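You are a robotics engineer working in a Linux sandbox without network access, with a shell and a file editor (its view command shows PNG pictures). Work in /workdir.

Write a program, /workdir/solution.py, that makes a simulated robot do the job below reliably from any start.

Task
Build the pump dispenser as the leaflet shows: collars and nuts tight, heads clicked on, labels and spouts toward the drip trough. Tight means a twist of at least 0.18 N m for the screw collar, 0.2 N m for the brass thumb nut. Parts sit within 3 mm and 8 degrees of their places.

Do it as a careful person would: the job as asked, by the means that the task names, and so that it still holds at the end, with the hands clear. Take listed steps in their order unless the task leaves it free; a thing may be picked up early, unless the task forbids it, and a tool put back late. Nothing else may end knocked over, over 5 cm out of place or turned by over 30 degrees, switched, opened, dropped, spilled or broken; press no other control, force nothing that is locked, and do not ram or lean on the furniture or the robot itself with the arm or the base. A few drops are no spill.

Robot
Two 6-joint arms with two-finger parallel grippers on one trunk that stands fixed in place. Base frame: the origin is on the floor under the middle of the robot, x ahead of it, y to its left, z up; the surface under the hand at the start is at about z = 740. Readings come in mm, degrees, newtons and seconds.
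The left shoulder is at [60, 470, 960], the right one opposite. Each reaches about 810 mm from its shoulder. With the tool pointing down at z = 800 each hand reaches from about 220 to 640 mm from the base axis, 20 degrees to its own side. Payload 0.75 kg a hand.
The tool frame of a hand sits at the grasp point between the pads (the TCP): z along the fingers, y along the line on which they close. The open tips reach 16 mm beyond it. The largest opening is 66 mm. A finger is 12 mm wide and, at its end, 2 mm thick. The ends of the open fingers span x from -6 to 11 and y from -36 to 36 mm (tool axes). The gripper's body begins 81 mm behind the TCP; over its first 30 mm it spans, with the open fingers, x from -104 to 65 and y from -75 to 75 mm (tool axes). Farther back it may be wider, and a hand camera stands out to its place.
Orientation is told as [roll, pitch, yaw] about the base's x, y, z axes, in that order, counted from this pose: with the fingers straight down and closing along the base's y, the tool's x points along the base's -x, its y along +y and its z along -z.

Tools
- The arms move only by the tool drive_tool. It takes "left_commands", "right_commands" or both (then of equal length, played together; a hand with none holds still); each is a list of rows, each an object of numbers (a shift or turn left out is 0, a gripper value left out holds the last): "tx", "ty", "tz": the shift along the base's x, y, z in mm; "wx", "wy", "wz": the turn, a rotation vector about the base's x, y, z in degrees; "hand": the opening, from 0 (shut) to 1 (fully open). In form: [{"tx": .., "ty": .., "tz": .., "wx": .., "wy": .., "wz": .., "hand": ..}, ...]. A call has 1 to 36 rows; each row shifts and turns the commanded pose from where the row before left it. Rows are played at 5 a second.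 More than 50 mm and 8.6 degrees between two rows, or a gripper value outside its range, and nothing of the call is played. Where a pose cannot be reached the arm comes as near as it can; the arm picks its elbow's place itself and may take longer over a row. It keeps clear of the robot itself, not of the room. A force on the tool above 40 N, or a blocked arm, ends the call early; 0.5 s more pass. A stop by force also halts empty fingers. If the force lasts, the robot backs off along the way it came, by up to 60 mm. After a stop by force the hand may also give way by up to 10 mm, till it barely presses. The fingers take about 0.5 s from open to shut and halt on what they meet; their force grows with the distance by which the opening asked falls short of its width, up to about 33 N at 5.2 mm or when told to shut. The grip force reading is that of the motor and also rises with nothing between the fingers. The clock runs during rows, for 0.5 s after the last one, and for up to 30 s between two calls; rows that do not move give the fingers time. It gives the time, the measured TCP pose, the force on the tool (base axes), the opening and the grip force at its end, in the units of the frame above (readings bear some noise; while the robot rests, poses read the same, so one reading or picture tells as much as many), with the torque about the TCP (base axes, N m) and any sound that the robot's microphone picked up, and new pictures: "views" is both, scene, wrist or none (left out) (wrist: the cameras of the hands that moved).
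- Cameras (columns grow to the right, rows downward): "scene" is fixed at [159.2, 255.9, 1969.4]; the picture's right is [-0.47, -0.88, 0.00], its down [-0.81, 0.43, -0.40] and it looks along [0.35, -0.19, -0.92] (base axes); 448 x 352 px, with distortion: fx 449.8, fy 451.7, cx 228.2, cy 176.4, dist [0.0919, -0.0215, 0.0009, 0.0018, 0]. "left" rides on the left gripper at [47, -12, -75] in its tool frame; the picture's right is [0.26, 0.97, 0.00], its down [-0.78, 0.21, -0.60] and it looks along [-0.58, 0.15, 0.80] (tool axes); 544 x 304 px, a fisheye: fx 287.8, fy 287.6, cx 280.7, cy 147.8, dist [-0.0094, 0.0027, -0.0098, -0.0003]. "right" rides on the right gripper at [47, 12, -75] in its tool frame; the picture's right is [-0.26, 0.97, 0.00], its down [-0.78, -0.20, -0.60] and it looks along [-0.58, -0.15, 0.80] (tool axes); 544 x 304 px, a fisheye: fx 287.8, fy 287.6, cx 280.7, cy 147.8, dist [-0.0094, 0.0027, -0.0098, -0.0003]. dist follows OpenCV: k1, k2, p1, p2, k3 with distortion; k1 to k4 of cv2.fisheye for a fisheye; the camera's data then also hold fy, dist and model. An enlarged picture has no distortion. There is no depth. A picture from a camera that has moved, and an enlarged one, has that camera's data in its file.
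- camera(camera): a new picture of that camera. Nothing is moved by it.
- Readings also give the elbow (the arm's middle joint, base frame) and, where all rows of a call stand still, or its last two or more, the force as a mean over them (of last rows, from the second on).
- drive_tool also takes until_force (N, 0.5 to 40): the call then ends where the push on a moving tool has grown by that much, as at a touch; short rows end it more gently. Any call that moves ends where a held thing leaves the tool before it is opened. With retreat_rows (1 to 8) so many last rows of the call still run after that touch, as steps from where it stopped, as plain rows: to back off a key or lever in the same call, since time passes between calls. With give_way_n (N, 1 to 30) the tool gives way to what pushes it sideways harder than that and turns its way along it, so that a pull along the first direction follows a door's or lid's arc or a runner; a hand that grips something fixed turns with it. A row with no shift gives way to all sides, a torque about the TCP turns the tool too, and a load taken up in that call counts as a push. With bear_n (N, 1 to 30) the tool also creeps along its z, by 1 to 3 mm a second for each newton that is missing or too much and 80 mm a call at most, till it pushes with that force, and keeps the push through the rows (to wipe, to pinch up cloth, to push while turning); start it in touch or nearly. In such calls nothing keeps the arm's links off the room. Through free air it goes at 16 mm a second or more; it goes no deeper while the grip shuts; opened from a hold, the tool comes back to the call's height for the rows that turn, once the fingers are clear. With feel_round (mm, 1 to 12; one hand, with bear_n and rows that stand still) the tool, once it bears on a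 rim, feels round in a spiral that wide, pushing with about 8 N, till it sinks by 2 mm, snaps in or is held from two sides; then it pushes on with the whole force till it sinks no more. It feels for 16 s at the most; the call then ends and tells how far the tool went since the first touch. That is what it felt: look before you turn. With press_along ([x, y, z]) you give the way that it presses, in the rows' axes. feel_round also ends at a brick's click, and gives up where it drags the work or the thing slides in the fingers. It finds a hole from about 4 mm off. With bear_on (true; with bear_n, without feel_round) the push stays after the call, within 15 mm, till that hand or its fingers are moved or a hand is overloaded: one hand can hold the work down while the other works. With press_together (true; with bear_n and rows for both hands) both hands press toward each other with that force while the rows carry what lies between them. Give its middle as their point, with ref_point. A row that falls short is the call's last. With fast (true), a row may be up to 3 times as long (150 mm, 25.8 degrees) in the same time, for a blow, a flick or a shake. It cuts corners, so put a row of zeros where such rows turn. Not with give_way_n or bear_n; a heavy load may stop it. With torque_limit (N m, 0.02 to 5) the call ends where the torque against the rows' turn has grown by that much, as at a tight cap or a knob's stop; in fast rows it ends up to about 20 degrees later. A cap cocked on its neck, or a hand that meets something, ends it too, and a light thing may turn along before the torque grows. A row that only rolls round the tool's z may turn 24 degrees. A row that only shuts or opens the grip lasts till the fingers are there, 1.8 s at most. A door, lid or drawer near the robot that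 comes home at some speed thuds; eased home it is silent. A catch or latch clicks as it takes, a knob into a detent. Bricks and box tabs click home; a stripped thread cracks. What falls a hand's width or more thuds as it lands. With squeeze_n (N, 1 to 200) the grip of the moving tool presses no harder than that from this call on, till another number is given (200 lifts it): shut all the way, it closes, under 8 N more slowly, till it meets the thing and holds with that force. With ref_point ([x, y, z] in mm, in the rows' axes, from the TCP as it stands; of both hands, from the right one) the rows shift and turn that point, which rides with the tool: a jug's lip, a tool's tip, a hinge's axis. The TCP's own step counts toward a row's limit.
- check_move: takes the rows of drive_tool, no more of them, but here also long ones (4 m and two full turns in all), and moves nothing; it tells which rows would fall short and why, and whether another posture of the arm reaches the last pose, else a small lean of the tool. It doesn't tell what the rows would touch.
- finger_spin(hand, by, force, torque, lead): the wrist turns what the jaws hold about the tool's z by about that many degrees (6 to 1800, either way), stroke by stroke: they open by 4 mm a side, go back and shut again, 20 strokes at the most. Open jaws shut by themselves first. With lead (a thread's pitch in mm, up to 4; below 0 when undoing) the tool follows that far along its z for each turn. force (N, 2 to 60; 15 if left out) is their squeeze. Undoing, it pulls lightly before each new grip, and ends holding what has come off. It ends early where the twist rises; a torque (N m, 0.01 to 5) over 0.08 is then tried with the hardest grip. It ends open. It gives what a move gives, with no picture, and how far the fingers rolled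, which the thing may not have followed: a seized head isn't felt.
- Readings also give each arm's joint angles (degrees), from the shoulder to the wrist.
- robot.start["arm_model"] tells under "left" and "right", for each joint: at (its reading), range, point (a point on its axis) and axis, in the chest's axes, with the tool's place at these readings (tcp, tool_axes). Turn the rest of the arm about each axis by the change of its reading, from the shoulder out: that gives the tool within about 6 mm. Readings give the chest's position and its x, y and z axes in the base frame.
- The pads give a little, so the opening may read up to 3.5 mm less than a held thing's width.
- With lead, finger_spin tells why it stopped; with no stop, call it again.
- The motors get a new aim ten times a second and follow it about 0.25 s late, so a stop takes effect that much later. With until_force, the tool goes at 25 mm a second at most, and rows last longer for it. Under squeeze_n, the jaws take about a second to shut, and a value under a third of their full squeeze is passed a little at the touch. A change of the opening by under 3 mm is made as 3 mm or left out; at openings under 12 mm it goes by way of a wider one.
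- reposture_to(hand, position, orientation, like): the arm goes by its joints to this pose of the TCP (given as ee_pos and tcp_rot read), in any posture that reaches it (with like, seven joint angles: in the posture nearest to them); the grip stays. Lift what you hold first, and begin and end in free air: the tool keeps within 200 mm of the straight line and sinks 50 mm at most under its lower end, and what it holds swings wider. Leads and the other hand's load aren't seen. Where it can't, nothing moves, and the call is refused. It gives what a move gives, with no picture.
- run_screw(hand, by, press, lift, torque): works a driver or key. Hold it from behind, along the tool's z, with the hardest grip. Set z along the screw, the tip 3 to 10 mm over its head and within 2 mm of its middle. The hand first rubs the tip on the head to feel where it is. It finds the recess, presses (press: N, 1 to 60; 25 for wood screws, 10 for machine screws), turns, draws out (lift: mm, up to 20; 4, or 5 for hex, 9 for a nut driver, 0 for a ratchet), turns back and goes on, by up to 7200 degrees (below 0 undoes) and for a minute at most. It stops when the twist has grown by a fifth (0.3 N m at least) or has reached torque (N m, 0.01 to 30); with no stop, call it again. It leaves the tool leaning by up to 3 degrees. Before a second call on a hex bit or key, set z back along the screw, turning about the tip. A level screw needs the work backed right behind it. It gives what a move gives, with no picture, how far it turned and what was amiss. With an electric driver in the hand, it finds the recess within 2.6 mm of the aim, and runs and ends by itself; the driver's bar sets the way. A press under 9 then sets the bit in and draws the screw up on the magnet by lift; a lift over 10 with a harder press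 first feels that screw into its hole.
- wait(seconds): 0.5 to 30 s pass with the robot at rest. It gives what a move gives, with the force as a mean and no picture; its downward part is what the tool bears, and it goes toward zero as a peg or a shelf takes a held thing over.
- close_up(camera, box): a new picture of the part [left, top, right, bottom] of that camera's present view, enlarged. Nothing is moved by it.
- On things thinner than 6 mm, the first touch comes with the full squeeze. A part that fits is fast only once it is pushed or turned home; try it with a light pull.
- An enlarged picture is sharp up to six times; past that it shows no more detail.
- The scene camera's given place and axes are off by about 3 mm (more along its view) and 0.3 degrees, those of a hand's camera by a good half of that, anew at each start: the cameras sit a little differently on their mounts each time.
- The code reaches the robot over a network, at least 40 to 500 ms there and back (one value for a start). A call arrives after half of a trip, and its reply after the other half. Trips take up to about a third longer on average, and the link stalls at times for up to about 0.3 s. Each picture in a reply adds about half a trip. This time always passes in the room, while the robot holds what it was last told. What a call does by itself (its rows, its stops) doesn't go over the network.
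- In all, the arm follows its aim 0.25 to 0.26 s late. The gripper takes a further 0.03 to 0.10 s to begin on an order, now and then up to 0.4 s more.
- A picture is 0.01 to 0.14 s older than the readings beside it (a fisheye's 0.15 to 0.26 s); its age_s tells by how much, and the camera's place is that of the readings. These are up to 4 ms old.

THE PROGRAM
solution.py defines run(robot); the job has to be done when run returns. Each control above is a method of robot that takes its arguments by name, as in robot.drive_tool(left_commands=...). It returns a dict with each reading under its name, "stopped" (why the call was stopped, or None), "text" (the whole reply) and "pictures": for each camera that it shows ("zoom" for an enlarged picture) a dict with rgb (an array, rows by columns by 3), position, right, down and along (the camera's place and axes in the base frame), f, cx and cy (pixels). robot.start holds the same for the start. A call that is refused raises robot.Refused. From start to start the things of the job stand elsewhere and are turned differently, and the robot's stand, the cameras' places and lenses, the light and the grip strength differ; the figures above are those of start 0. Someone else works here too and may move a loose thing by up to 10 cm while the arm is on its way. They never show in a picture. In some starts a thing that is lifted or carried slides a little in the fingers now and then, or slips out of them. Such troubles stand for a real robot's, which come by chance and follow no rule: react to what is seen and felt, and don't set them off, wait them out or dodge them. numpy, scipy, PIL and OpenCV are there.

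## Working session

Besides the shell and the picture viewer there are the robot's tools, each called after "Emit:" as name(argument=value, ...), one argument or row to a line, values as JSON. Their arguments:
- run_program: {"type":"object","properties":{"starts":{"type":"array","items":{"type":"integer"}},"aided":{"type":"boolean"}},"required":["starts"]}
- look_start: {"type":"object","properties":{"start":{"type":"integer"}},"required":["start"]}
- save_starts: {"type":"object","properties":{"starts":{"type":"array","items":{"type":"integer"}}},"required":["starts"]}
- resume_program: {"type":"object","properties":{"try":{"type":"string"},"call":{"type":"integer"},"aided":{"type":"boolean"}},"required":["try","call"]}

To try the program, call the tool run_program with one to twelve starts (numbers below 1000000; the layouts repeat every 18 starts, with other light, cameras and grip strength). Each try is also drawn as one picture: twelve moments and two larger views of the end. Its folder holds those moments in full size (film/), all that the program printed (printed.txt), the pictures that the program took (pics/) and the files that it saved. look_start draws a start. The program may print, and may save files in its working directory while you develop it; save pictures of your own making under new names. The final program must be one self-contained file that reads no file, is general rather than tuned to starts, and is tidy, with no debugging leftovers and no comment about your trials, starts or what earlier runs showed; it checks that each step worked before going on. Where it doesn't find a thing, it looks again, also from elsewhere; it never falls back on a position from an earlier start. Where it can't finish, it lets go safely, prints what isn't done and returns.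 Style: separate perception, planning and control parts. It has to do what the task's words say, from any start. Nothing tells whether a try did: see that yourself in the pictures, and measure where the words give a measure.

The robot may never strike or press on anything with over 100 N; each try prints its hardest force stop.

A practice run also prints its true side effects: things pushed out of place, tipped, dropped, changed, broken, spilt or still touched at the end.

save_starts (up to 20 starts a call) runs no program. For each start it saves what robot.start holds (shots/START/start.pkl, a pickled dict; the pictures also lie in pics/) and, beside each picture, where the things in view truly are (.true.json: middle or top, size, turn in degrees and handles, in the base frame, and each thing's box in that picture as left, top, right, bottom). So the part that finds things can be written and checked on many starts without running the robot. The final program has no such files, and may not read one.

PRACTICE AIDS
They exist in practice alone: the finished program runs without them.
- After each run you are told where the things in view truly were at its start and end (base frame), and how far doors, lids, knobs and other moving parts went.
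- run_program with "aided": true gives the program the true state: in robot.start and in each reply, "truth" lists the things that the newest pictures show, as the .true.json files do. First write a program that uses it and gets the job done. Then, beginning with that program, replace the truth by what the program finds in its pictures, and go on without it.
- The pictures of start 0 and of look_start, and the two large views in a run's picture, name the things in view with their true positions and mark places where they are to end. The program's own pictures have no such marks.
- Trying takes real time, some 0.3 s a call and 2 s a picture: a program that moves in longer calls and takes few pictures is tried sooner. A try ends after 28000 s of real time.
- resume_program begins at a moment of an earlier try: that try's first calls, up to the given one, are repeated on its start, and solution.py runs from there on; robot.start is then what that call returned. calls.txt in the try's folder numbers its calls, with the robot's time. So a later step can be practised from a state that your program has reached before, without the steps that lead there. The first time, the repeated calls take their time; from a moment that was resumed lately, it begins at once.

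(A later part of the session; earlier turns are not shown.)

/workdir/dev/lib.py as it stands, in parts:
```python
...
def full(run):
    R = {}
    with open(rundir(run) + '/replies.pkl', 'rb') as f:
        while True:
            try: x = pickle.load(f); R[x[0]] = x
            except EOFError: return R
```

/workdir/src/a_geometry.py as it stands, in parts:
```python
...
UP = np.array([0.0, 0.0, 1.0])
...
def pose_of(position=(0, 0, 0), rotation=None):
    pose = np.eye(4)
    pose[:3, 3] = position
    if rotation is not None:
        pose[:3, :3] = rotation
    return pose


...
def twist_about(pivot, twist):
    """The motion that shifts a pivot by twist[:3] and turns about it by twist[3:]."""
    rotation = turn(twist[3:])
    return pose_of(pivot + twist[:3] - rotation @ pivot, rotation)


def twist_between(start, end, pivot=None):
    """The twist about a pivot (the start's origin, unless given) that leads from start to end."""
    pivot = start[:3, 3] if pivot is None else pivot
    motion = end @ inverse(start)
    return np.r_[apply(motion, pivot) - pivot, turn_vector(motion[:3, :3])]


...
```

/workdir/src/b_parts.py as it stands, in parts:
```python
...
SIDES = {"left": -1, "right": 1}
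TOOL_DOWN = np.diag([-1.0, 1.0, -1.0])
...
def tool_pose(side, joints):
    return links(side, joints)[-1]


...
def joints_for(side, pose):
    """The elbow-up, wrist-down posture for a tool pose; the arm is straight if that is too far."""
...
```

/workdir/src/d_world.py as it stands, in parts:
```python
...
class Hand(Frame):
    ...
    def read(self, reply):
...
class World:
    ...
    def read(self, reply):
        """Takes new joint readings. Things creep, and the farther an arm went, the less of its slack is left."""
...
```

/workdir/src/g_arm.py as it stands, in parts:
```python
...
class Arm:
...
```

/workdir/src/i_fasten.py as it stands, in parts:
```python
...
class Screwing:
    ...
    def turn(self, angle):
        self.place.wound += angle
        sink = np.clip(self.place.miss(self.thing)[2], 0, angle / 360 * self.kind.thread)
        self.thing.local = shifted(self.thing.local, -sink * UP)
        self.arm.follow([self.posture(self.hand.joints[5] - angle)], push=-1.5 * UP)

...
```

Emit:
run_program(
  starts=[61,54,56,60,63,64],
)

```text
start 61: the program ran to its end; ended at 1912 s after 1137 calls; force stops 2, the hardest at 45 N; side effects: none; picture: runs/034_start61/film.png
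truly, at the start (base frame, mm): dispenser stand middle [605.0, -96.0, 812.0], turned -104.0 degrees; drip trough middle [431.0, -25.0, 749.0], turned -80.0 degrees; shampoo flask middle [428.0, 123.0, 793.0], turned -94.0 degrees; dip tube middle [647.0, 240.0, 821.0], turned -95.0 degrees; conditioner flask middle [523.0, 93.0, 793.0], turned -78.0 degrees; dip tube middle [642.0, 180.0, 821.0], turned -95.0 degrees; body wash flask middle [432.0, 302.0, 793.0], turned -74.0 degrees; dip tube middle [638.0, 121.0, 821.0], turned -95.0 degrees; locking bar middle [629.0, -406.0, 762.0], turned -89.0 degrees; screw collar middle [392.0, -246.0, 748.0], turned -60.0 degrees; pump head middle [491.0, -267.0, 751.0], turned -72.0 degrees; screw collar middle [345.0, -309.0, 748.0], turned -84.0 degrees; pump head middle [509.0, -331.0, 751.0], turned -64.0 degrees; screw collar middle [429.0, -336.0, 748.0], turned -80.0 degrees; pump head middle [484.0, -406.0, 751.0], turned -79.0 degrees; brass thumb nut middle [329.0, -380.0, 747.0], turned -84.0 degrees
truly, at the end (base frame, mm): dispenser stand middle [393.0, 183.0, 812.0], turned -97.0 degrees; drip trough middle [359.0, 187.0, 759.0], turned -97.0 degrees; shampoo flask middle [422.0, 245.0, 803.0], turned -98.0 degrees; dip tube middle [422.0, 246.0, 829.0], turned 6.0 degrees; conditioner flask middle [414.0, 181.0, 803.0], turned -98.0 degrees; body wash flask middle [406.0, 114.0, 803.0], turned -97.0 degrees; dip tube middle [406.0, 114.0, 829.0], turned -22.0 degrees; locking bar middle [415.0, 181.0, 866.0], turned 83.0 degrees; screw collar middle [414.0, 181.0, 853.0], turned 92.0 degrees; pump head middle [396.0, 183.0, 897.0], turned -97.0 degrees; screw collar middle [406.0, 114.0, 853.0],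 turned 134.0 degrees; pump head middle [388.0, 117.0, 897.0], turned -97.0 degrees; screw collar middle [422.0, 245.0, 853.0], turned -111.0 degrees; pump head middle [404.0, 247.0, 898.0], turned -96.0 degrees; brass thumb nut middle [427.0, 291.0, 878.0], turned 101.0 degrees; brass thumb nut middle [400.0, 69.0, 878.0], turned 119.0 degrees
Trying again, as the body wash flask slipped out of the fingers.
Trying again, as the conditioner flask slipped out of the fingers.
Trying again, as the fingers missed the conditioner flask.
Trying again, as the right arm stopped: stopped in row 8 (right hand): the force on the tool passed its limit at 40 N (the readings are from after the stop); the commanded pose is now the measured one.
Trying again, as the right arm stopped: stopped in row 6 (right hand): the force on the tool passed its limit at 45 N (the readings are from after the stop); the commanded pose is now the measured one.
Trying again, as the screw collar is not on its thread.
Trying again, as the thumb nut is not where it was.
Trying again, as the thumb nut slipped out of the fingers.
The dispenser is built.

start 54: the program ran to its end; ended at 404 s after 269 calls; force stops 0; side effects: none; picture: runs/034_start54/film.png
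truly, at the start (base frame, mm): dispenser stand middle [573.0, 53.0, 812.0], turned -85.0 degrees; drip trough middle [405.0, 40.0, 749.0], turned -104.0 degrees; shampoo flask middle [511.0, 243.0, 793.0], turned -111.0 degrees; dip tube middle [670.0, 391.0, 821.0], turned -85.0 degrees; conditioner flask middle [437.0, 247.0, 793.0], turned -67.0 degrees; dip tube middle [674.0, 331.0, 821.0], turned -85.0 degrees; body wash flask middle [589.0, 296.0, 793.0], turned -93.0 degrees; dip tube middle [679.0, 271.0, 821.0], turned -85.0 degrees; locking bar middle [641.0, -311.0, 762.0], turned -94.0 degrees; screw collar middle [396.0, -146.0, 748.0], turned -64.0 degrees; pump head middle [541.0, -118.0, 751.0], turned -113.0 degrees; screw collar middle [433.0, -206.0, 748.0], turned -99.0 degrees; pump head middle [510.0, -194.0, 751.0], turned -115.0 degrees; screw collar middle [327.0, -158.0, 748.0], turned -59.0 degrees; pump head middle [423.0, -276.0, 751.0], turned -108.0 degrees; brass thumb nut middle [358.0, -360.0, 747.0], turned -124.0 degrees
truly, at the end (base frame, mm): dispenser stand middle [387.0, 184.0, 812.0], turned -83.0 degrees; drip trough middle [353.0, 181.0, 759.0], turned -83.0 degrees; shampoo flask middle [401.0, 252.0, 803.0], turned -84.0 degrees; dip tube middle [401.0, 253.0, 829.0], turned 37.0 degrees; conditioner flask middle [409.0, 187.0, 803.0], turned -84.0 degrees; dip tube middle [408.0, 187.0, 829.0], turned -53.0 degrees; body wash flask middle [416.0, 121.0, 803.0], turned -84.0 degrees; dip tube middle [470.0, 163.0, 749.0], turned -148.0 degrees; locking bar middle [641.0, -311.0, 762.0], turned -94.0 degrees; screw collar middle [396.0, -146.0, 748.0], turned -64.0 degrees; pump head middle [541.0, -118.0, 751.0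], turned -113.0 degrees; screw collar middle [433.0, -206.0, 748.0], turned -99.0 degrees; pump head middle [510.0, -194.0, 751.0], turned -115.0 degrees; screw collar middle [327.0, -158.0, 748.0], turned -59.0 degrees; pump head middle [423.0, -276.0, 751.0], turned -108.0 degrees; brass thumb nut middle [358.0, -360.0, 747.0], turned -124.0 degrees
Trying again, as the dip tube slipped out of the fingers.
Trying again, as no dip tube can be taken to its place.
Trying again, as no dip tube can be taken to its place.
Trying again, as no dip tube can be taken to its place.
Trying again, as no dip tube can be taken to its place.
Trying again, as no dip tube can be taken to its place.
FAILED Setback('no dip tube can be taken to its place')
Not done: dip tube, screw collar, screw collar, screw collar, locking bar, thumb nut, thumb nut, pump head, pump head, pump head.

start 56: the program ran to its end; ended at 952 s after 553 calls; force stops 0; side effects: none; picture: runs/034_start56/film.png
truly, at the start (base frame, mm): dispenser stand middle [519.0, 119.0, 812.0], turned -85.0 degrees; drip trough middle [387.0, 90.0, 749.0], turned -62.0 degrees; shampoo flask middle [548.0, 372.0, 793.0], turned -76.0 degrees; dip tube middle [646.0, 431.0, 821.0], turned -89.0 degrees; conditioner flask middle [333.0, 358.0, 793.0], turned -67.0 degrees; dip tube middle [647.0, 371.0, 821.0], turned -89.0 degrees; body wash flask middle [386.0, 490.0, 793.0], turned -52.0 degrees; dip tube middle [648.0, 311.0, 821.0], turned -89.0 degrees; locking bar middle [637.0, -196.0, 762.0], turned -76.0 degrees; screw collar middle [400.0, -96.0, 748.0], turned -71.0 degrees; pump head middle [482.0, -94.0, 751.0], turned -93.0 degrees; screw collar middle [413.0, -165.0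, 748.0], turned -80.0 degrees; pump head middle [481.0, -164.0, 751.0], turned -87.0 degrees; screw collar middle [487.0, -212.0, 748.0], turned -85.0 degrees; pump head middle [551.0, -210.0, 751.0], turned -80.0 degrees; brass thumb nut middle [419.0, -253.0, 747.0], turned -47.0 degrees
truly, at the end (base frame, mm): dispenser stand middle [369.0, 165.0, 812.0], turned -69.0 degrees; drip trough middle [338.0, 153.0, 759.0], turned -69.0 degrees; shampoo flask middle [366.0, 234.0, 803.0], turned -72.0 degrees; dip tube middle [389.0, 172.0, 829.0], turned -172.0 degrees; conditioner flask middle [389.0, 172.0, 803.0], turned -72.0 degrees; dip tube middle [365.0, 234.0, 829.0], turned -40.0 degrees; body wash flask middle [412.0, 111.0, 803.0], turned -70.0 degrees; dip tube middle [413.0, 111.0, 829.0], turned -85.0 degrees; locking bar middle [637.0, -196.0, 762.0], turned -76.0 degrees; pump head middle [482.0, -94.0, 751.0], turned -93.0 degrees; screw collar middle [389.0, 172.0, 853.0], turned -158.0 degrees; pump head middle [481.0, -164.0, 751.0], turned -87.0 degrees; screw collar middle [366.0, 234.0, 853.0], turned -8.0 degrees; pump head middle [551.0, -210.0, 751.0], turned -80.0 degrees; brass thumb nut middle [419.0, -253.0, 747.0], turned -47.0 degrees; brass thumb nut middle [525.0, -292.0, 747.0], turned -54.0 degrees
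Trying again, as the shampoo flask slipped out of the fingers.
Trying again, as the dip tube slipped out of the fingers.
Trying again, as the dip tube slipped out of the fingers.
Trying again, as the screw collar slipped out of the fingers.
FAILED RuntimeError('the screw collar cannot be found')
Not done: screw collar, locking bar, thumb nut, thumb nut, pump head, pump head, pump head.

start 60: the program ran to its end; ended at 2399 s after 1123 calls; force stops 0; side effects: none; picture: runs/034_start60/film.png
truly, at the start (base frame, mm): dispenser stand middle [575.0, 65.0, 812.0], turned -82.0 degrees; drip trough middle [431.0, 36.0, 749.0], turned -104.0 degrees; shampoo flask middle [429.0, 203.0, 793.0], turned -81.0 degrees; dip tube middle [567.0, 392.0, 821.0], turned -73.0 degrees; conditioner flask middle [469.0, 299.0, 793.0], turned -62.0 degrees; dip tube middle [584.0, 335.0, 821.0], turned -73.0 degrees; body wash flask middle [459.0, 393.0, 793.0], turned -127.0 degrees; dip tube middle [602.0, 277.0, 821.0], turned -73.0 degrees; locking bar middle [617.0, -271.0, 762.0], turned -87.0 degrees; screw collar middle [390.0, -129.0, 748.0], turned -72.0 degrees; pump head middle [570.0, -110.0, 751.0], turned -102.0 degrees; screw collar middle [458.0, -164.0, 748.0], turned -66.0 degrees; pump head middle [525.0, -218.0, 751.0], turned -87.0 degrees; screw collar middle [356.0, -204.0, 748.0], turned -108.0 degrees; pump head middle [455.0, -280.0, 751.0], turned -85.0 degrees; brass thumb nut middle [421.0, -345.0, 747.0], turned -82.0 degrees
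truly, at the end (base frame, mm): dispenser stand middle [353.0, 158.0, 812.0], turned -81.0 degrees; drip trough middle [320.0, 154.0, 759.0], turned -81.0 degrees; shampoo flask middle [364.0, 227.0, 803.0], turned -79.0 degrees; dip tube middle [363.0, 227.0, 829.0], turned -111.0 degrees; conditioner flask middle [374.0, 161.0, 803.0], turned -81.0 degrees; body wash flask middle [385.0, 97.0, 803.0], turned -82.0 degrees; dip tube middle [385.0, 97.0, 829.0], turned 36.0 degrees; locking bar middle [374.0, 161.0, 866.0], turned -81.0 degrees; screw collar middle [374.0, 161.0, 853.0], turned -90.0 degrees; pump head middle [345.0, 224.0, 897.0], turned -81.0 degrees; screw collar middle [385.0, 97.0, 853.0], turned -141.0 degrees; pump head middle [357.0, 159.0, 897.0], turned -82.0 degrees; screw collar middle [364.0, 227.0, 853.0], turned -62.0 degrees; pump head middle [367.0, 94.0, 897.0], turned -82.0 degrees; brass thumb nut middle [356.0, 272.0, 878.0], turned 174.0 degrees; brass thumb nut middle [392.0, 51.0, 878.0], turned -13.0 degrees
Trying again, as the conditioner flask slipped out of the fingers.
Trying again, as the conditioner flask is not where it was.
Trying again, as the screw collar slipped out of the fingers.
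Trying again, as the screw collar slipped out of the fingers.
Trying again, as the thumb nut slipped out of the fingers.
Trying again, as the thumb nut slipped out of the fingers.
Trying again, as the pump head slipped out of the fingers.
Trying again, as the pump head slipped out of the fingers.
Trying again, as the pump head does not sit right.
The dispenser is built.

start 63: the program ran to its end; ended at 1786 s after 1059 calls; force stops 0; side effects: none; picture: runs/034_start63/film.png
truly, at the start (base frame, mm): dispenser stand middle [582.0, 130.0, 812.0], turned -67.0 degrees; drip trough middle [382.0, 137.0, 749.0], turned -73.0 degrees; shampoo flask middle [349.0, 281.0, 793.0], turned -77.0 degrees; dip tube middle [657.0, 476.0, 821.0], turned -118.0 degrees; conditioner flask middle [443.0, 349.0, 793.0], turned -111.0 degrees; dip tube middle [629.0, 423.0, 821.0], turned -118.0 degrees; body wash flask middle [332.0, 439.0, 793.0], turned -79.0 degrees; dip tube middle [600.0, 370.0, 821.0], turned -118.0 degrees; locking bar middle [630.0, -169.0, 762.0], turned -97.0 degrees; screw collar middle [362.0, -54.0, 748.0], turned -98.0 degrees; pump head middle [437.0, -49.0, 751.0], turned -62.0 degrees; screw collar middle [447.0, -113.0, 748.0], turned -117.0 degrees; pump head middle [540.0, -144.0, 751.0], turned -68.0 degrees; screw collar middle [423.0, -179.0, 748.0], turned -59.0 degrees; pump head middle [488.0, -241.0, 751.0], turned -124.0 degrees; brass thumb nut middle [578.0, -329.0, 747.0], turned -74.0 degrees
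truly, at the end (base frame, mm): dispenser stand middle [443.0, 273.0, 812.0], turned -54.0 degrees; drip trough middle [415.0, 254.0, 759.0], turned -54.0 degrees; shampoo flask middle [421.0, 339.0, 803.0], turned -54.0 degrees; dip tube middle [499.0, 231.0, 829.0], turned -42.0 degrees; conditioner flask middle [460.0, 285.0, 803.0], turned -54.0 degrees; body wash flask middle [499.0, 231.0, 803.0], turned -54.0 degrees; dip tube middle [420.0, 339.0, 829.0], turned -95.0 degrees; locking bar middle [459.0, 285.0, 866.0], turned -54.0 degrees; screw collar middle [421.0, 339.0, 853.0], turned -57.0 degrees; pump head middle [484.0, 220.0, 898.0], turned -54.0 degrees; screw collar middle [460.0, 285.0, 853.0], turned -126.0 degrees; pump head middle [445.0, 275.0, 897.0], turned -54.0 degrees; screw collar middle [499.0, 231.0, 853.0], turned -35.0 degrees; pump head middle [406.0, 328.0, 898.0], turned -54.0 degrees; brass thumb nut middle [526.0, 195.0, 878.0], turned 119.0 degrees; brass thumb nut middle [394.0, 376.0, 878.0], turned 124.0 degrees
Trying again, as the drip trough slipped out of the fingers.
Trying again, as the drip trough does not sit right.
Trying again, as the fingers missed the drip trough.
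Trying again, as the fingers missed the drip trough.
Trying again, as the drip trough is not where it was.
Trying again, as the body wash flask slipped out of the fingers.
Trying again, as the dip tube slipped out of the fingers.
Trying again, as the dip tube slipped out of the fingers.
Trying again, as the screw collar slipped out of the fingers.
Trying again, as the screw collar slipped out of the fingers.
Trying again, as the pump head slipped out of the fingers.
Trying again, as the pump head slipped out of the fingers.
The dispenser is built.

start 64: the program ran to its end; ended at 1053 s after 646 calls; force stops 0; side effects: none; picture: runs/034_start64/film.png
truly, at the start (base frame, mm): dispenser stand middle [596.0, 96.0, 812.0], turned -105.0 degrees; drip trough middle [413.0, 89.0, 749.0], turned -82.0 degrees; shampoo flask middle [333.0, 154.0, 793.0], turned -57.0 degrees; dip tube middle [569.0, 437.0, 821.0], turned -70.0 degrees; conditioner flask middle [349.0, 287.0, 793.0], turned -89.0 degrees; dip tube middle [589.0, 380.0, 821.0], turned -70.0 degrees; body wash flask middle [452.0, 372.0, 793.0], turned -101.0 degrees; dip tube middle [610.0, 324.0, 821.0], turned -70.0 degrees; locking bar middle [683.0, -215.0, 762.0], turned -79.0 degrees; screw collar middle [389.0, -49.0, 748.0], turned -110.0 degrees; pump head middle [463.0, -69.0, 751.0], turned -76.0 degrees; screw collar middle [426.0, -161.0, 748.0], turned -114.0 degrees; pump head middle [569.0, -98.0, 751.0], turned -105.0 degrees; screw collar middle [493.0, -273.0, 748.0], turned -84.0 degrees; pump head middle [579.0, -184.0, 751.0], turned -48.0 degrees; brass thumb nut middle [437.0, -314.0, 747.0], turned -57.0 degrees
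truly, at the end (base frame, mm): dispenser stand middle [409.0, 177.0, 812.0], turned -107.0 degrees; drip trough middle [377.0, 187.0, 759.0], turned -107.0 degrees; shampoo flask middle [448.0, 235.0, 803.0], turned -109.0 degrees; dip tube middle [448.0, 235.0, 829.0], turned -114.0 degrees; conditioner flask middle [429.0, 171.0, 803.0], turned -108.0 degrees; dip tube middle [429.0, 172.0, 829.0], turned -115.0 degrees; body wash flask middle [411.0, 108.0, 803.0], turned -107.0 degrees; dip tube middle [411.0, 108.0, 829.0], turned -140.0 degrees; locking bar middle [322.0, -16.0, 756.0], turned -65.0 degrees; screw collar middle [448.0, 235.0, 853.0], turned 116.0 degrees; pump head middle [463.0, -69.0, 751.0], turned -76.0 degrees; screw collar middle [429.0, 171.0, 853.0], turned 19.0 degrees; pump head middle [569.0, -98.0, 751.0], turned -105.0 degrees; screw collar middle [411.0, 108.0, 853.0], turned -162.0 degrees; pump head middle [579.0, -184.0, 751.0], turned -48.0 degrees; brass thumb nut middle [437.0, -314.0, 747.0], turned -57.0 degrees
Trying again, as the shampoo flask slipped out of the fingers.
Trying again, as the dip tube slipped out of the fingers.
Trying again, as the dip tube slipped out of the fingers.
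Trying again, as the screw collar slipped out of the fingers.
Trying again, as the screw collar slipped out of the fingers.
Trying again, as the right arm stopped: injected.
FAILED ValueError('min() iterable argument is empty')
Not done: locking bar, thumb nut, thumb nut, pump head, pump head, pump head.
```

```bash
cd /workdir; cat > dev/inc <<'E'
#!/bin/bash
# incidents of a run with n following events
dev/ev $1 0 9999 ${3:-150} | grep -v "RECOVER\|label\|FINISH\|slipped\|heard: snap" | grep -A${2:-3} "INJECTED\|SETBACK\|  >"
E
chmod +x dev/inc; dev/inc 034_start61 3
```

```text
  43    67 INJECTED DROP body [434.6, 302.4, 911.2]
  49    74   find body 0.82 [435. 300. 740.] -163 0
  49    74 PICK left body [435. 300. 740.] cost 0.2 tilt 0
  64    97 SETDOWN [435.2 359.1] 
--
  89   140 INJECTED DROP condi [524.3, 92.7, 951.9]
  95   148   find condi 0.86 [523. 101. 762.] 159 90
  95   148 PICK left condi [523. 101. 762.] cost 9.9 tilt 90
 107   169 SETBACK the fingers missed the conditioner flask
 107   169 PICK left condi [523. 101. 762.] cost 9.9 tilt 90
 122   196 SETDOWN [346.9 478.3] 
 122   196 PICK right head [ 511. -263.  740.] cost 1.6 tilt 0
--
 165   277   > drive_tool  stopped in row 8 (right hand): the force on the tool passed its limit at 40 N (the readings are from after the stop); the c
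 165   277 SETBACK the right arm stopped: stopped in row 8 (right hand): the force on the tool passed its limit at 40 N (the readings are from after t
 165   277 PICK left body [436. 361. 740.] cost 0.2 tilt 0
 184   307 SETDOWN [425.  400.2] 
 184   307 DRAG right [ 433.3 -100.1  739.9] -15 [ 0. 87.  0.] tilt 8 y 1
 193   325   > drive_tool  stopped in row 6 (right hand): the force on the tool passed its limit at 45 N (the readings are from after the stop); the c
 193   325 SETBACK the right arm stopped: stopped in row 6 (right hand): the force on the tool passed its limit at 45 N (the readings are from after t
 198   335   find colla 0.94 [ 435. -337.  740.] 39 0
 199   335   find colla 0.84 [ 435. -337.  740.] 49 0
 199   335 DRAG left [440.8 -82.9 739.9] -15 [-16.3 155.1   0. ] tilt 32 y -2
--
 639  1060 SETBACK the screw collar is not on its thread
 644  1069   recall colla True 0.59
 681  1135 DONE colla [-0.3 -0.4 -0.7  0.1  0.8 -0. ]
 681  1135 PICK right bar [ 636. -406.  758.] cost 0.7 tilt 0
--
 750  1251 SETBACK the thumb nut is not where it was
 753  1256   find nut 0.86 [ 408. -447.  740.] -51 0
 754  1256   find nut False [ 408. -447.  740.] -51 0
 754  1256 PICK right nut [ 408. -447.  740.] cost 0.8 tilt 0
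 763  1272 INJECTED DROP nut [408.3, -446.5, 787.2]
 769  1280   find nut 0.86 [ 409. -447.  740.] -85 0
 770  1280   find nut False [ 409. -447.  740.] -85 0
 770  1280 PICK right nut [ 409. -447.  740.] cost 0.7 tilt 0
```

```bash
cd /workdir && dev/lg 034_start61 95 108 150;  dev/lg 034_start61 156 216 190 | grep -v "look\|opening"; dev/lg 034_start61 612 652 170 | grep -v miss
```

```text
  95   148   look 0.2s  | sta79 tro90 rac66 sha90 bod91 lea96 tub77 tub80
  95   148   find condi 0.86 [523. 101. 762.] 159 90
  95   148 PICK left condi [523. 101. 762.] cost 9.9 tilt 90
  96   156   move l 325 err [-0.8  0.2  1.  -0.   0.2  0.2]  
  97   158   move l 106 err [ 0.7  0.4 -0.6 -0.  -0.2 -0. ]  
  98   158   look 0.4s  condi 0.75 d0.7/0.3 | sta57 rac58
  99   160   move l 21 err [-0.4  0.1 -0.7  0.3 -0.1 -0.1]  
 100   160   look 0.1s  condi 0.78 d0.3/0.1 | sta50 rac57
 101   163   move l 32 err [-1.6  0.4 -1.5  0.1  0.6  0.3]  
 102   163   look 0.1s  condi 0.77 d0.4/0.1 | rac53
 103   164   move l 1 err [-0.8  0.8 -1.9  0.2  0.1  0.1]  
 104   164   look 0.0s  condi 0.76 d0.0/0.1 | rac50
 105   166   opening 0 200 37.8 25.2
 106   167   opening 46 46.1 0.0
 107   169   move l 54 err [ 0.8 -0.7  0.1 -0.1 -0.2  0. ]  
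 107   169 SETBACK the fingers missed the conditioner flask
 107   169 PICK left condi [523. 101. 762.] cost 9.9 tilt 90
 108   173   move l 119 err [-0.6 -0.   0.5  0.   0.  -0.1]  
 157   258   move r 59 err [-0.7  0.5  1.8 -0.  -0.  -0.1]  
 158   264   move r 190 touch err [ 9.3 -3.8  5.4  2.1  1.1 -3.8] [19.0, 4.0, 3.3] tw -0.09
 159   265   move r 22 touch err [ 0.7  0.8 -1.1  0.  -0.  -0.2] [-4.3, -3.6, 2.7] tw -0.07
 160   267   move r 53 err [ 2.3 -0.8 -0.9 -0.1  0.3 -0.4]  
 161   267   stand [433.4 -99.9 739.8] -15 218
 161   267 DRAG right [433.4 -99.9 739.8] -15 [-8.5 80.6  0. ] tilt 0 y 1
 162   272   move r 21 err [ 1.1 -0.3 -0.5 -0.2 -0.4  0.2]  
 164   275   move r 56 err [-0.7  0.4 -0.1  0.1 -0.   0.1]  
 165   277   > drive_tool  stopped in row 8 (right hand): the force on the tool passed its limit at 40 N (the readings are from after the stop); the commanded pose is now the measured one
 165   277 SETBACK the right arm stopped: stopped in row 8 (right hand): the force on the tool passed its limit at 40 N (the readings are from after the stop); the commanded pose is now the 
 165   277 PICK left body [436. 361. 740.] cost 0.2 tilt 0
 166   281   move r 166 err [ 4.9  3.3 16.4  1.2 -1.4 -0.6]  
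 168   285   move r 411 err [ 0.2 -0.1  2.9 -0.2 -0.2 -0.3]  
 169   287   move r 5 err [ 1.6 -0.6 -1.7  0.2  0.3  0.2]  
 170   289   move l 211 err [-0.6  2.  -8.4  0.4  1.  -0.1]  
 171   291   move l 6 err [-1.7  0.5 -2.6  0.3  0.7 -0.2]  
 173   293   move l 21 err [-0.4  1.  -3.   0.3  0.4  0.2]  
 175   295   move l 13 err [-0.7  0.2 -1.8  0.2  0.4  0.2]  
 178   298   move l 25 err [-0.7 -0.1 -0.3  0.   0.2  0. ]  
 179   301   move l 41 err [-0.1  0.5 -1.3  0.1  0.1 -0.1]  
 181   303   move l 17 touch err [ 0.4 -0.1  1.6  0.1  0.  -0.1] [1.2, 1.2, 8.1] tw -0.14
 183   307   move l 28 err [-0.7  0.3  0.4  0.  -0.2 -0.1]  
 184   307 SETDOWN [425.  400.2] 
 184   307 DRAG right [ 433.3 -100.1  739.9] -15 [ 0. 87.  0.] tilt 8 y 1
 185   311   move l 188 err [-3.5  0.1 -0.5 -0.3 -0.4 -0.5]  
 186   312   move l 3 err [-2.  -0.8 -2.2 -0.1  0.3 -0.1]  
 187   316   move r 391 err [-0.2  0.8  1.7  0.3  0.2 -0. ]  
 188   318   move r 96 err [ 0.1  0.1 -0.4 -0.3  0.   0.2]  
 190   320   move r 10 err [ 1.5 -0.4  1.2  0.3 -0.3 -0.4]  
 192   323   move r 55 err [ 0.7  0.6  0.9  0.4 -0.2  0.1]  
 193   325   > drive_tool  stopped in row 6 (right hand): the force on the tool passed its limit at 45 N (the readings are from after the stop); the commanded pose is now the measured one
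 193   325 SETBACK the right arm stopped: stopped in row 6 (right hand): the force on the tool passed its limit at 45 N (the readings are from after the stop); the commanded pose is now the 
 193   325 RECOVER ck ['colla']
 194   327   move r 161 err [ 2.5 -1.9 13.7  2.1  0.1  0.8]  
 196   333   move r 619 err [-0.4  0.3  2.6 -0.3 -0.   0.1]  
 197   335   move r 6 err [ 1.1 -0.3 -2.9  0.4  0.2 -0.2]  
 198   335   find colla 0.94 [ 435. -337.  740.] 39 0
 199   335   find colla 0.84 [ 435. -337.  740.] 49 0
 199   335 DRAG left [440.8 -82.9 739.9] -15 [-16.3 155.1   0. ] tilt 32 y -2
 200   340   move l 551 err [-6.  -0.2  3.7 -0.3  0.1  0. ]  
 201   343   move l 109 err [-2.   3.4 -3.3  0.5  0.5  0.4]  
 203   346   move l 53 err [-1.4  2.8 -1.7  0.6  0.3  0.3]  
 204   351   move l 165 touch err [ -0.5 -11.6   5.5   0.1  -1.8  -1.8] [5.9, -19.0, 5.2] tw 0.01
 205   353   move l 23 touch err [ 2.9 -1.1 -3.4  0.4 -0.3  0.1] [-4.6, 6.6, 3.0] tw -0.04
 206   355   move l 50 err [ 0.3 -1.7 -4.7  0.7 -0.  -0.2]  
 207   355   stand [428.8  70.4 739.9] -13 73
 207   355 DRAG left [428.8  70.4 739.9] -13 [-11.5 109.4   0. ] tilt 8 y -4
 208   360   move l 22 err [-1.  -1.9 -0.7 -0.7  0.1 -0.6]  
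 210   363   move l 56 err [ 0.1  0.5 -2.1 -0.1  0.1  0.1]  
 211   366   move l 110 touch err [ -6.2 -21.5   8.8   0.3  -2.8  -4.5] [-0.2, -20.8, 5.2] tw 0.08
 212   368   move l 23 touch err [ 1.3 -0.4 -0.7  0.  -0.4 -0. ] [-5.8, 5.7, 1.8] tw -0.09
 213   370   move l 54 err [ 0.2 -0.8 -1.1  0.2 -0.2  0.1]  
 214   370   stand [418.7 164.  739.9] -7 1
 214   370 DRAG left [418.7 164.  739.9] -7 [-8.1 18.3  0. ] tilt 0 y -4
 215   374   move l 10 err [-0.5 -0.6 -0.  -0.4  0.3  0.1]  
 612  1014   move l 26 err [ 1.3 -2.3  0.7 -0.   0.  -0.1]  
 612  1014 INSERT colla ck
 613  1018   move l 200 err [ 0.1  0.7  3.9 -1.8 -1.3  0.3]  
 614  1018   look 0.5s  colla 0.68 d0.8/0.4 stand 0.80 d0.5/0.3 body 0.71 d0.3/0.4 | tro90 rac70 con36 tub71 hea84
 615  1020   move l 11 touch err [ 0.5  0.4  2.8 -0.9 -0.8  0.1] [-1.9, 2.4, 1.0] tw 0.04
 616  1020   look 0.5s  colla 0.71 d0.1/0.2 stand 0.80 d0.2/0.1 body 0.74 d0.4/0.1 | tro90 rac64 tub84 hea84
 617  1022   move l 2 err [-0.   0.3  0.8 -0.8 -0.7  0.1]  
 618  1022   look 0.3s  colla 0.70 d0.0/0.1 stand 0.79 d0.3/0.0 body 0.73 d0.3/0.1 | tro88 rac60 tub82 hea84
 619  1024   move l 3 err [-1.9  2.6 -0.2 -0.  -0.1 -0.1]  
 620  1024   look 0.3s  colla 0.70 d0.0/0.0 stand 0.77 d0.3/0.1 body 0.72 d0.4/0.1 | tro88 rac61 con35 tub77 hea83
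 621  1026   move l 14 touch err [-1.3  2.5 -2.7  0.2  0.3 -0.1] [1.4, -0.5, 2.5] tw -0.10
 622  1028   move l 3 touch err [ 0.4  0.7 -1.1  0.1  0.1 -0.1] [-6.0, 8.2, -0.9] tw -0.13
 623  1028   look 0.4s  colla 0.65 d0.0/0.1 stand 0.79 d0.3/0.1 body 0.72 d0.4/0.1 | tro87 rac63 tub78 hea85
 624  1030   move l 16 touch err [-1.3  2.5 -5.4  0.3  0.4 -0.1] [2.1, -1.8, 2.2] tw -0.12
 625  1032   move l 9 touch err [-1.   2.3 -3.6  0.2  0.2 -0.1] [1.7, -0.5, 2.8] tw -0.10
 626  1032   look 0.7s  colla 0.49 d0.0/0.0 stand 0.80 d0.5/0.1 body 0.66 d0.6/0.2 | tro86 rac49 tub74 hea85
 627  1034   move l 1 err [-0.6  2.4 -2.9  0.5  0.2 -0.1]  
 628  1034   look 0.4s  colla 0.51 d0.0/0.0 stand 0.81 d0.1/0.1 body 0.68 d0.0/0.1 | tro86 rac52 tub75 hea86
 629  1036   move l 2 err [ 0.5  0.9 -1.5  0.1  0.1 -0. ]  
 630  1036   look 0.3s  colla 0.48 d0.0/0.0 stand 0.82 d0.2/0.0 body 0.71 d0.2/0.1 | tro87 rac53 tub70 hea85
 631  1039   move l 8 touch err [-0.1  0.8  2.8 -0.1 -0.1 -0.1] [0.8, -0.1, 8.8] tw -0.02
 631  1039 FINISH colla ck [-0.   0.2  8.8]
 632  1040   opening 0 9 31.7 10.2
 633  1044   move l 3 touch err [-0.4 -1.1 -3.7  0.6 -0.5 -0.3] [5.7, -6.1, 4.4] tw 0.18
 634  1045   move l 0 touch err [ 0.  -0.   0.   0.1 -0.1 -0.1] [5.8, -5.6, 4.4] tw -0.03
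 635  1047   opening 39 38.5 0.2
 636  1052   move l 15 err [ 5.3  0.5  9.9 -1.  -0.7  0.7]  
 637  1052   look 0.8s  colla 0.34 d1.3/0.3 body 0.69 d0.9/0.3 stand 0.82 d0.7/0.3 | tro88 rac58 tub19 col53 hea85
 638  1054   move l 2 err [ 5.1 -0.5  9.6 -0.8 -1.2  0.3]  
 639  1060   opening 0 9 12.2 8.4
 639  1060 SETBACK the screw collar is not on its thread
 640  1062   opening 39 38.9 0.1
 641  1063   move l 7 err [ -5.6   1.2 -12.8   1.2   1.2  -0.4]  
 641  1063 RECOVER ck ['colla']
 642  1067   move l 398 err [ 0.5  2.2  2.1  0.4  2.  -1.2]  
 643  1069   move l 3 err [1.8 0.  2.9 0.4 0.7 0.3]  
 644  1069   look 0.5s  | sta77 tro84 rac69 sha75 bod63 con73 tub70 tub66 tub48 col89 col94 hea93
 644  1069   recall colla True 0.59
 645  1074   move l 384 err [-4.2 -5.2 -3.5  0.2  0.1 -0.3]  
 646  1075   move l 30 err [-1.8  0.1 -3.7  0.5  0.4 -0.2]  
 647  1075   look 0.7s  colla 0.70 d2.8/0.5 | sta73 rac76 bod72 con55 bar77 tub63 tub61 col70 col80
 648  1078   move l 22 err [-1.8  0.  -2.7  0.3  0.3  0.1]  
 649  1078   look 0.7s  colla 0.64 d0.2/0.3 | sta74 rac72 bod81 con54 bar77 tub65 tub57 col74
 650  1081   move l 15 err [ 0.   0.5 -2.4  0.5  0.1  0.1]  
 651  1081   look 0.7s  colla 0.55 d0.4/0.1 | sta72 rac71 bod78 con50 bar76 tub68 tub62 col71
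 652  1082   opening 0 200 31.3 25.1
```

```bash
cd /workdir && cat > dev/cm.py <<'E'
# cm.py run from to: command vs reading
exec(open('/workdir/dev/lib.py').read())
np.set_printoptions(precision=1)
R=full(sys.argv[1]); a,b=map(int,sys.argv[2:4]); cmd={}
for n,(_,name,k,r) in R.items():
    if name=='reposture_to': cmd[k['hand']]=pose_of(k['position'],Rotation.from_euler('xyz',k['orientation'],degrees=True).as_matrix()@TOOL_DOWN)
    for h in SIDES:
        rows=k.get(h+'_commands',[])
        for row in rows:
            if h in cmd: tw=np.array([row.get(x,0) for x in Arm.ROW_KEYS]); cmd[h]=twist_about(cmd[h][:3,3],tw)@cmd[h]
        if rows and a<=n<=b:
            q=np.delete(r[h+'_joint angles'],2)
            print(n,r['time'],len(rows),r[h+'_ee_pos'],cmd[h][:3,3] if h in cmd else '',q,q-joints_for(h,cmd[h]) if h in cmd else '',r[h+'_ft_force'],r[h+'_width'])
E
python dev/cm.py 034_start61 611 642; rm -f view/a.png; dev/ov 034_start61 2 700 630 637
```

```text
611 1011.8 1 [296.0, 92.6, 758.5] [301.9  80.  778.6] [58.1 37.2 95.9 -0.4 47.7 21.2] [-0.3  2.   1.2  0.3 -0.4 -0.5] [3.6, -3.7, 0.3] 31.3
612 1013.6 6 [297.3, 90.3, 784.0] [307.1  75.9 808.7] [58.1 34.4 95.  -0.3 51.4 21.1] [-0.   2.1  1.9  0.3 -0.4 -0.6] [0.1, -0.5, -4.9] 31.3
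613 1017.6 16 [426.5, 113.7, 934.3] [433.2 110.7 946. ] [ 44.1  31.9  67.6   0.3  78.7 160.1] [ 0.1 -1.2  4.4  0.4 -3.2 -1. ] [0.5, -1.0, 3.1] 31.3
615 1020.1 6 [425.8, 113.8, 923.6] [429.3 105.3 937.2] [ 44.1  32.8  68.1   0.3  78.  160.1] [-0.6 -1.4  5.1  0.6 -3.8 -0.5] [-1.9, 2.4, 1.0] 31.3
617 1022.2 4 [425.3, 113.8, 921.8] [429.5 105.5 937.3] [ 44.1  32.8  68.5   0.3  77.7 160.1] [-0.6 -1.3  5.3  0.6 -3.9 -0.5] [-1.7, 1.6, 0.5] 31.3
619 1024.2 4 [423.2, 115.9, 920.8] [428.8 105.7 936.3] [ 44.1  32.8  68.5   0.3  78.5 159.9] [-0.6 -1.6  5.7  0.5 -3.6 -0.7] [-7.5, 8.1, -0.7] 31.3
621 1026.5 6 [423.8, 115.7, 906.5] [426.5 107.4 917.8] [ 44.1  34.   69.4   0.3  76.9 159.9] [-0.7 -1.1  4.3  0.6 -3.2 -1.2] [1.4, -0.5, 2.5] 31.3
622 1027.9 4 [425.6, 113.9, 905.2] [430.4 103.7 920.9] [ 44.1  34.4  68.9   0.3  76.8 159.9] [-0.7 -0.9  4.7  0.6 -2.8 -1.2] [-6.0, 8.2, -0.9] 31.3
624 1030.4 6 [424.0, 115.8, 889.0] [426.9 107.1 902.8] [ 44.1  35.   71.    0.3  74.3 159.9] [-0.7 -0.9  4.3  0.5 -3.4 -1.3] [2.1, -1.8, 2.2] 31.3
625 1031.8 4 [424.4, 115.6, 879.9] [427.1 107.  891.6] [ 44.1  35.5  72.    0.3  72.7 159.9] [-0.7 -1.   4.3  0.5 -3.3 -1.2] [1.7, -0.5, 2.8] 31.3
627 1034.2 4 [424.8, 116.2, 880.9] [431.6 103.9 909.6] [ 44.1  35.5  71.7   0.   73.  160. ] [-0.7  0.4  5.   0.5 -3.2 -1.1] [1.3, 0.6, -4.2] 31.3
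629 1036.3 4 [425.7, 114.7, 882.2] [431.3 101.4 910.4] [ 44.2  35.5  71.6   0.1  72.8 160. ] [-0.6  0.5  4.8  0.2 -2.9 -0.5] [3.5, -2.0, -2.8] 31.3
631 1038.6 6 [425.1, 114.7, 874.5] [426.8 106.2 880.7] [ 44.2  35.7  72.7   0.1  71.2 159.9] [-0.7 -1.3  3.7  0.4 -2.8 -0.6] [0.8, -0.1, 8.8] 31.3
632 1039.5 1 [424.9, 114.4, 870.7] [426.8 106.2 880.7] [ 44.2  35.9  73.1   0.1  70.5 159.9] [-0.7 -1.1  4.1  0.4 -3.5 -0.6] [3.3, -3.1, 5.5] 31.7
633 1044.1 20 [425.2, 112.1, 868.6] [430.1 103.2 885.3] [  44.9   37.2   71.3   -1.3   72.1 -159.7] [-0.2 -0.6  4.6 -0.3 -3.5  0.3] [5.7, -6.1, 4.4] 31.7
634 1045.3 3 [425.2, 112.1, 868.6] [431.  104.3 886.4] [  45.    37.2   71.3   -1.5   72.1 -159.6] [-0.2 -0.2  4.1  0.2 -3.  -0.5] [5.8, -5.6, 4.4] 31.7
635 1047.2 1 [425.1, 112.1, 868.6] [431.  104.3 886.4] [  45.    37.2   71.3   -1.5   72.1 -159.6] [-0.2 -0.2  4.1  0.2 -3.  -0.5] [1.3, -1.9, -0.8] 38.5
636 1051.8 20 [431.1, 113.2, 882.4] [435.4 104.8 899.2] [ 43.9  36.1  70.4  -0.1  72.7 160.1] [-0.5 -0.4  4.1  0.4 -3.2 -1. ] [6.2, -3.8, 4.9] 38.9
638 1054.4 5 [429.7, 112.5, 882.1] [422.5 104.4 875.1] [ 44.3  35.8  71.   -0.7  72.2 160.1] [-1.4 -2.3  2.8  0.5 -3.  -0.5] [6.2, -0.7, 18.2] 38.2
639 1060.5 1 [426.1, 111.1, 882.0] [422.5 104.4 875.1] [ 44.8  35.7  71.3  -1.   72.4 159.8] [-0.9 -2.4  3.1  0.2 -2.8 -0.8] [-0.1, 3.3, 18.1] 12.2
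640 1061.6 1 [426.6, 111.8, 882.2] [422.5 104.4 875.1] [ 44.6  35.6  71.3  -0.9  72.4 159.8] [-1.1 -2.5  3.1  0.3 -2.8 -0.8] [0.8, 3.7, 18.9] 38.9
641 1063.2 5 [420.8, 113.1, 885.5] [427.7 101.2 915.2] [ 45.   35.6  70.7  -0.8  74.7 159.8] [-0.6  0.4  5.2  0.5 -3.3 -0.5] [-0.4, 0.8, -4.5] 39.2
642 1067.2 16 [361.2, 471.8, 1039.0] [ 363.4  467.6 1052.2] [  0.1  -9.2 104.4  -0.6  87.2  -3.2] [-0.7  1.   1.6 -0.1 -0.8 -1.3] [6.4, -0.6, 1.8] 39.2
```

View /workdir/view/a.png

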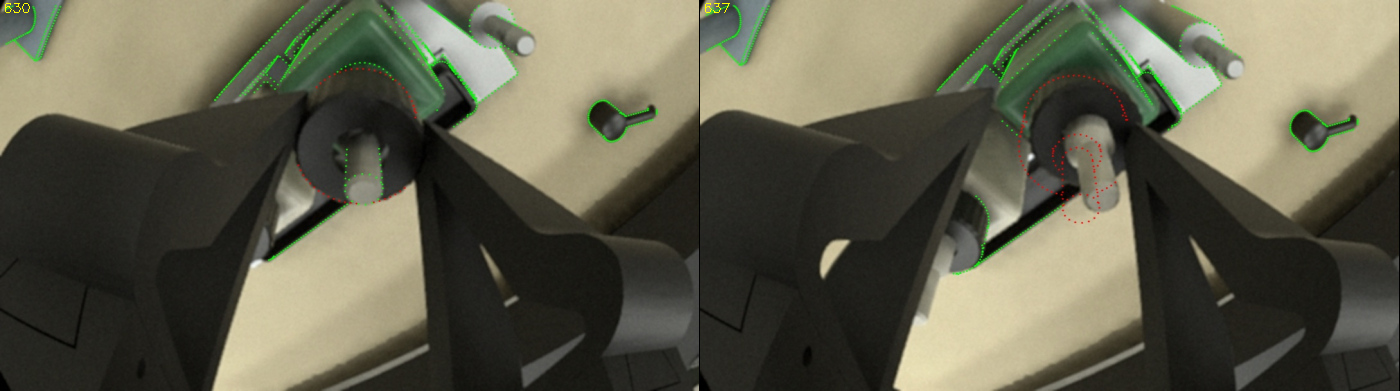

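```bash
cd /workdir && cat > /tmp/a.py <<'E'
exec(open('/workdir/dev/lib.py').read())
np.set_printoptions(precision=1)
for run in sys.argv[1:]:
    R=full(run); cmd={}; D=[]; h='left'; rp=[]
    for n,(_,name,k,r) in R.items():
        if name=='reposture_to' and k['hand']==h: cmd[h]=pose_of(k['position'],Rotation.from_euler('xyz',k['orientation'],degrees=True).as_matrix()@TOOL_DOWN); rp.append(n)
        rows=k.get(h+'_commands',[])
        for row in rows: tw=np.array([row.get(x,0) for x in Arm.ROW_KEYS]); cmd[h]=twist_about(cmd[h][:3,3],tw)@cmd[h]
        if len(rows)>2:
            q=np.delete(r[h+'_joint angles'],2); P=tool_pose(h,q); e=twist_between(cmd[h],P)
            if P[2,2]<-.95: D.append((n,e,P[:3,:3],turn(-q[0]*UP)))
    print(run,rp)
    for i in range(0,len(D)-30,50):
        d=D[i:i+50]; A=np.vstack([np.c_[x[2][:2,:2],x[3][:2,:2]] for x in d]); y=np.concatenate([x[1][3:5] for x in d])
        s=np.linalg.solve(A.T@A+.1*np.eye(4),A.T@y); print('  ',d[0][0],d[-1][0],'tool',s[:2],'arm',s[2:],'yaw %.1f'%np.mean([x[1][5] for x in d]),'pos',np.mean([x[1][:3] for x in d],0))
E
python /tmp/a.py 034_start61 034_start60 033_start48 033_start47
```

```text
034_start61 [1, 46, 92]
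   3 108 tool [-0.1  0.2] arm [-0.   1.4] yaw -0.1 pos [ -3.2   2.2 -11. ]
   109 259 tool [-0.3  0.9] arm [-0.1  1.3] yaw -0.6 pos [ -7.6   3.1 -14.1]
   262 488 tool [0.  0.8] arm [0.2 1.2] yaw -0.6 pos [ -7.    4.8 -14.1]
   490 575 tool [-0.2  0.9] arm [-0.1  1.2] yaw -0.5 pos [ -7.5   5.9 -15. ]
   577 661 tool [-0.2  0.8] arm [-0.   1.3] yaw -0.2 pos [ -5.6   7.9 -16.5]
   663 817 tool [-0.3  0.9] arm [0.  1.3] yaw -0.4 pos [ -6.7   7.6 -16.7]
   819 900 tool [-0.3  0.8] arm [-0.1  1.5] yaw -0.2 pos [ -6.2   7.7 -16. ]
   902 983 tool [-0.1  0.8] arm [-0.3  1.8] yaw -0.3 pos [ -6.6   6.1 -21.3]
   984 1101 tool [-0.5  0.8] arm [-0.   1.2] yaw -0.3 pos [ -4.8   6.6 -15.3]
034_start60 [1, 152, 700, 717]
   3 113 tool [-0.2 -0. ] arm [-0.1  1.4] yaw 0.0 pos [ -3.3   1.1 -10.1]
   114 224 tool [0.1 0.1] arm [0.  1.1] yaw 0.1 pos [-2.1  0.3 -6.8]
   225 314 tool [0.2 0.1] arm [0.  1.2] yaw -0.1 pos [-1.7  0.8 -8.4]
   316 474 tool [0.2 0.1] arm [-0.   1.2] yaw 0.1 pos [-1.3  1.8 -6.8]
   475 551 tool [0.  0.2] arm [0.1 1.3] yaw 0.3 pos [-1.7  2.5 -8.5]
   553 652 tool [0.2 0.2] arm [-0.   1.2] yaw 0.1 pos [-1.5  2.6 -8.9]
   653 779 tool [-0.   0.3] arm [0.  1.3] yaw 0.0 pos [-2.1  3.2 -8.7]
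   781 862 tool [-0.2  0.1] arm [0.1 1.7] yaw 0.2 pos [ -4.3   4.1 -13.9]
   863 1049 tool [-0.7 -0.6] arm [-0.8  1.4] yaw 0.3 pos [ -3.8   3.9 -10. ]
   1051 1123 tool [-0.1  0.1] arm [0.  1.1] yaw 0.2 pos [-3.2  3.6 -7.6]
033_start48 [1, 509]
   3 127 tool [-0.3 -0. ] arm [-0.2  1.2] yaw -0.1 pos [-2.6  2.  -8.3]
   129 216 tool [-0.2 -0. ] arm [-0.   1.3] yaw -0.1 pos [-2.7  2.5 -7.7]
   218 380 tool [-0. -0.] arm [-0.  1.] yaw -0.1 pos [-1.7  3.2 -6.1]
   381 461 tool [-0.1  0.1] arm [0.1 1.5] yaw -0.1 pos [-1.2  4.3 -9.4]
   463 566 tool [0.6 0.3] arm [-0.5  0.8] yaw 6.6 pos [-1.   1.  -5.7]
   567 652 tool [0.1 0.1] arm [0.  1.3] yaw 0.3 pos [-2.1  2.2 -9.5]
   653 766 tool [-0.1  0.3] arm [0.1 1.3] yaw 0.2 pos [-3.6  2.5 -7.3]
   769 900 tool [ 0. -0.] arm [0.  1.7] yaw 0.1 pos [ -3.    2.  -14.2]
   902 965 tool [0.1 0.3] arm [0.  0.6] yaw -0.0 pos [-1.2  1.2 -5.3]
033_start47 [1]
   3 126 tool [ 0.  -0.1] arm [0.1 1.2] yaw 0.1 pos [-2.2  2.2 -7.5]
   127 216 tool [ 0.1 -0. ] arm [0.1 1.2] yaw 0.0 pos [-3.4  1.4 -8.8]
   218 363 tool [-0.1 -0. ] arm [-0.   1.2] yaw -0.0 pos [-4.   1.  -8.4]
   364 447 tool [-0.1  0.2] arm [0.1 1.5] yaw -0.0 pos [ -4.7   3.5 -10.2]
   449 535 tool [-0.2 -0.2] arm [-0.1  1.2] yaw -0.1 pos [-4.4  2.6 -8.2]
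   537 654 tool [-0.2 -0.1] arm [0.1 1.3] yaw -0.3 pos [-3.8  2.7 -8.5]
   656 740 tool [-0.4  0.2] arm [0.  1.7] yaw -0.2 pos [ -3.6   2.7 -13.5]
   742 887 tool [-0.2 -0.1] arm [-0.1  1. ] yaw -0.2 pos [-2.   2.3 -7.3]
   888 960 tool [-0.1  0.4] arm [-0.1  0.9] yaw -0.4 pos [-2.9  1.3 -7.4]
```

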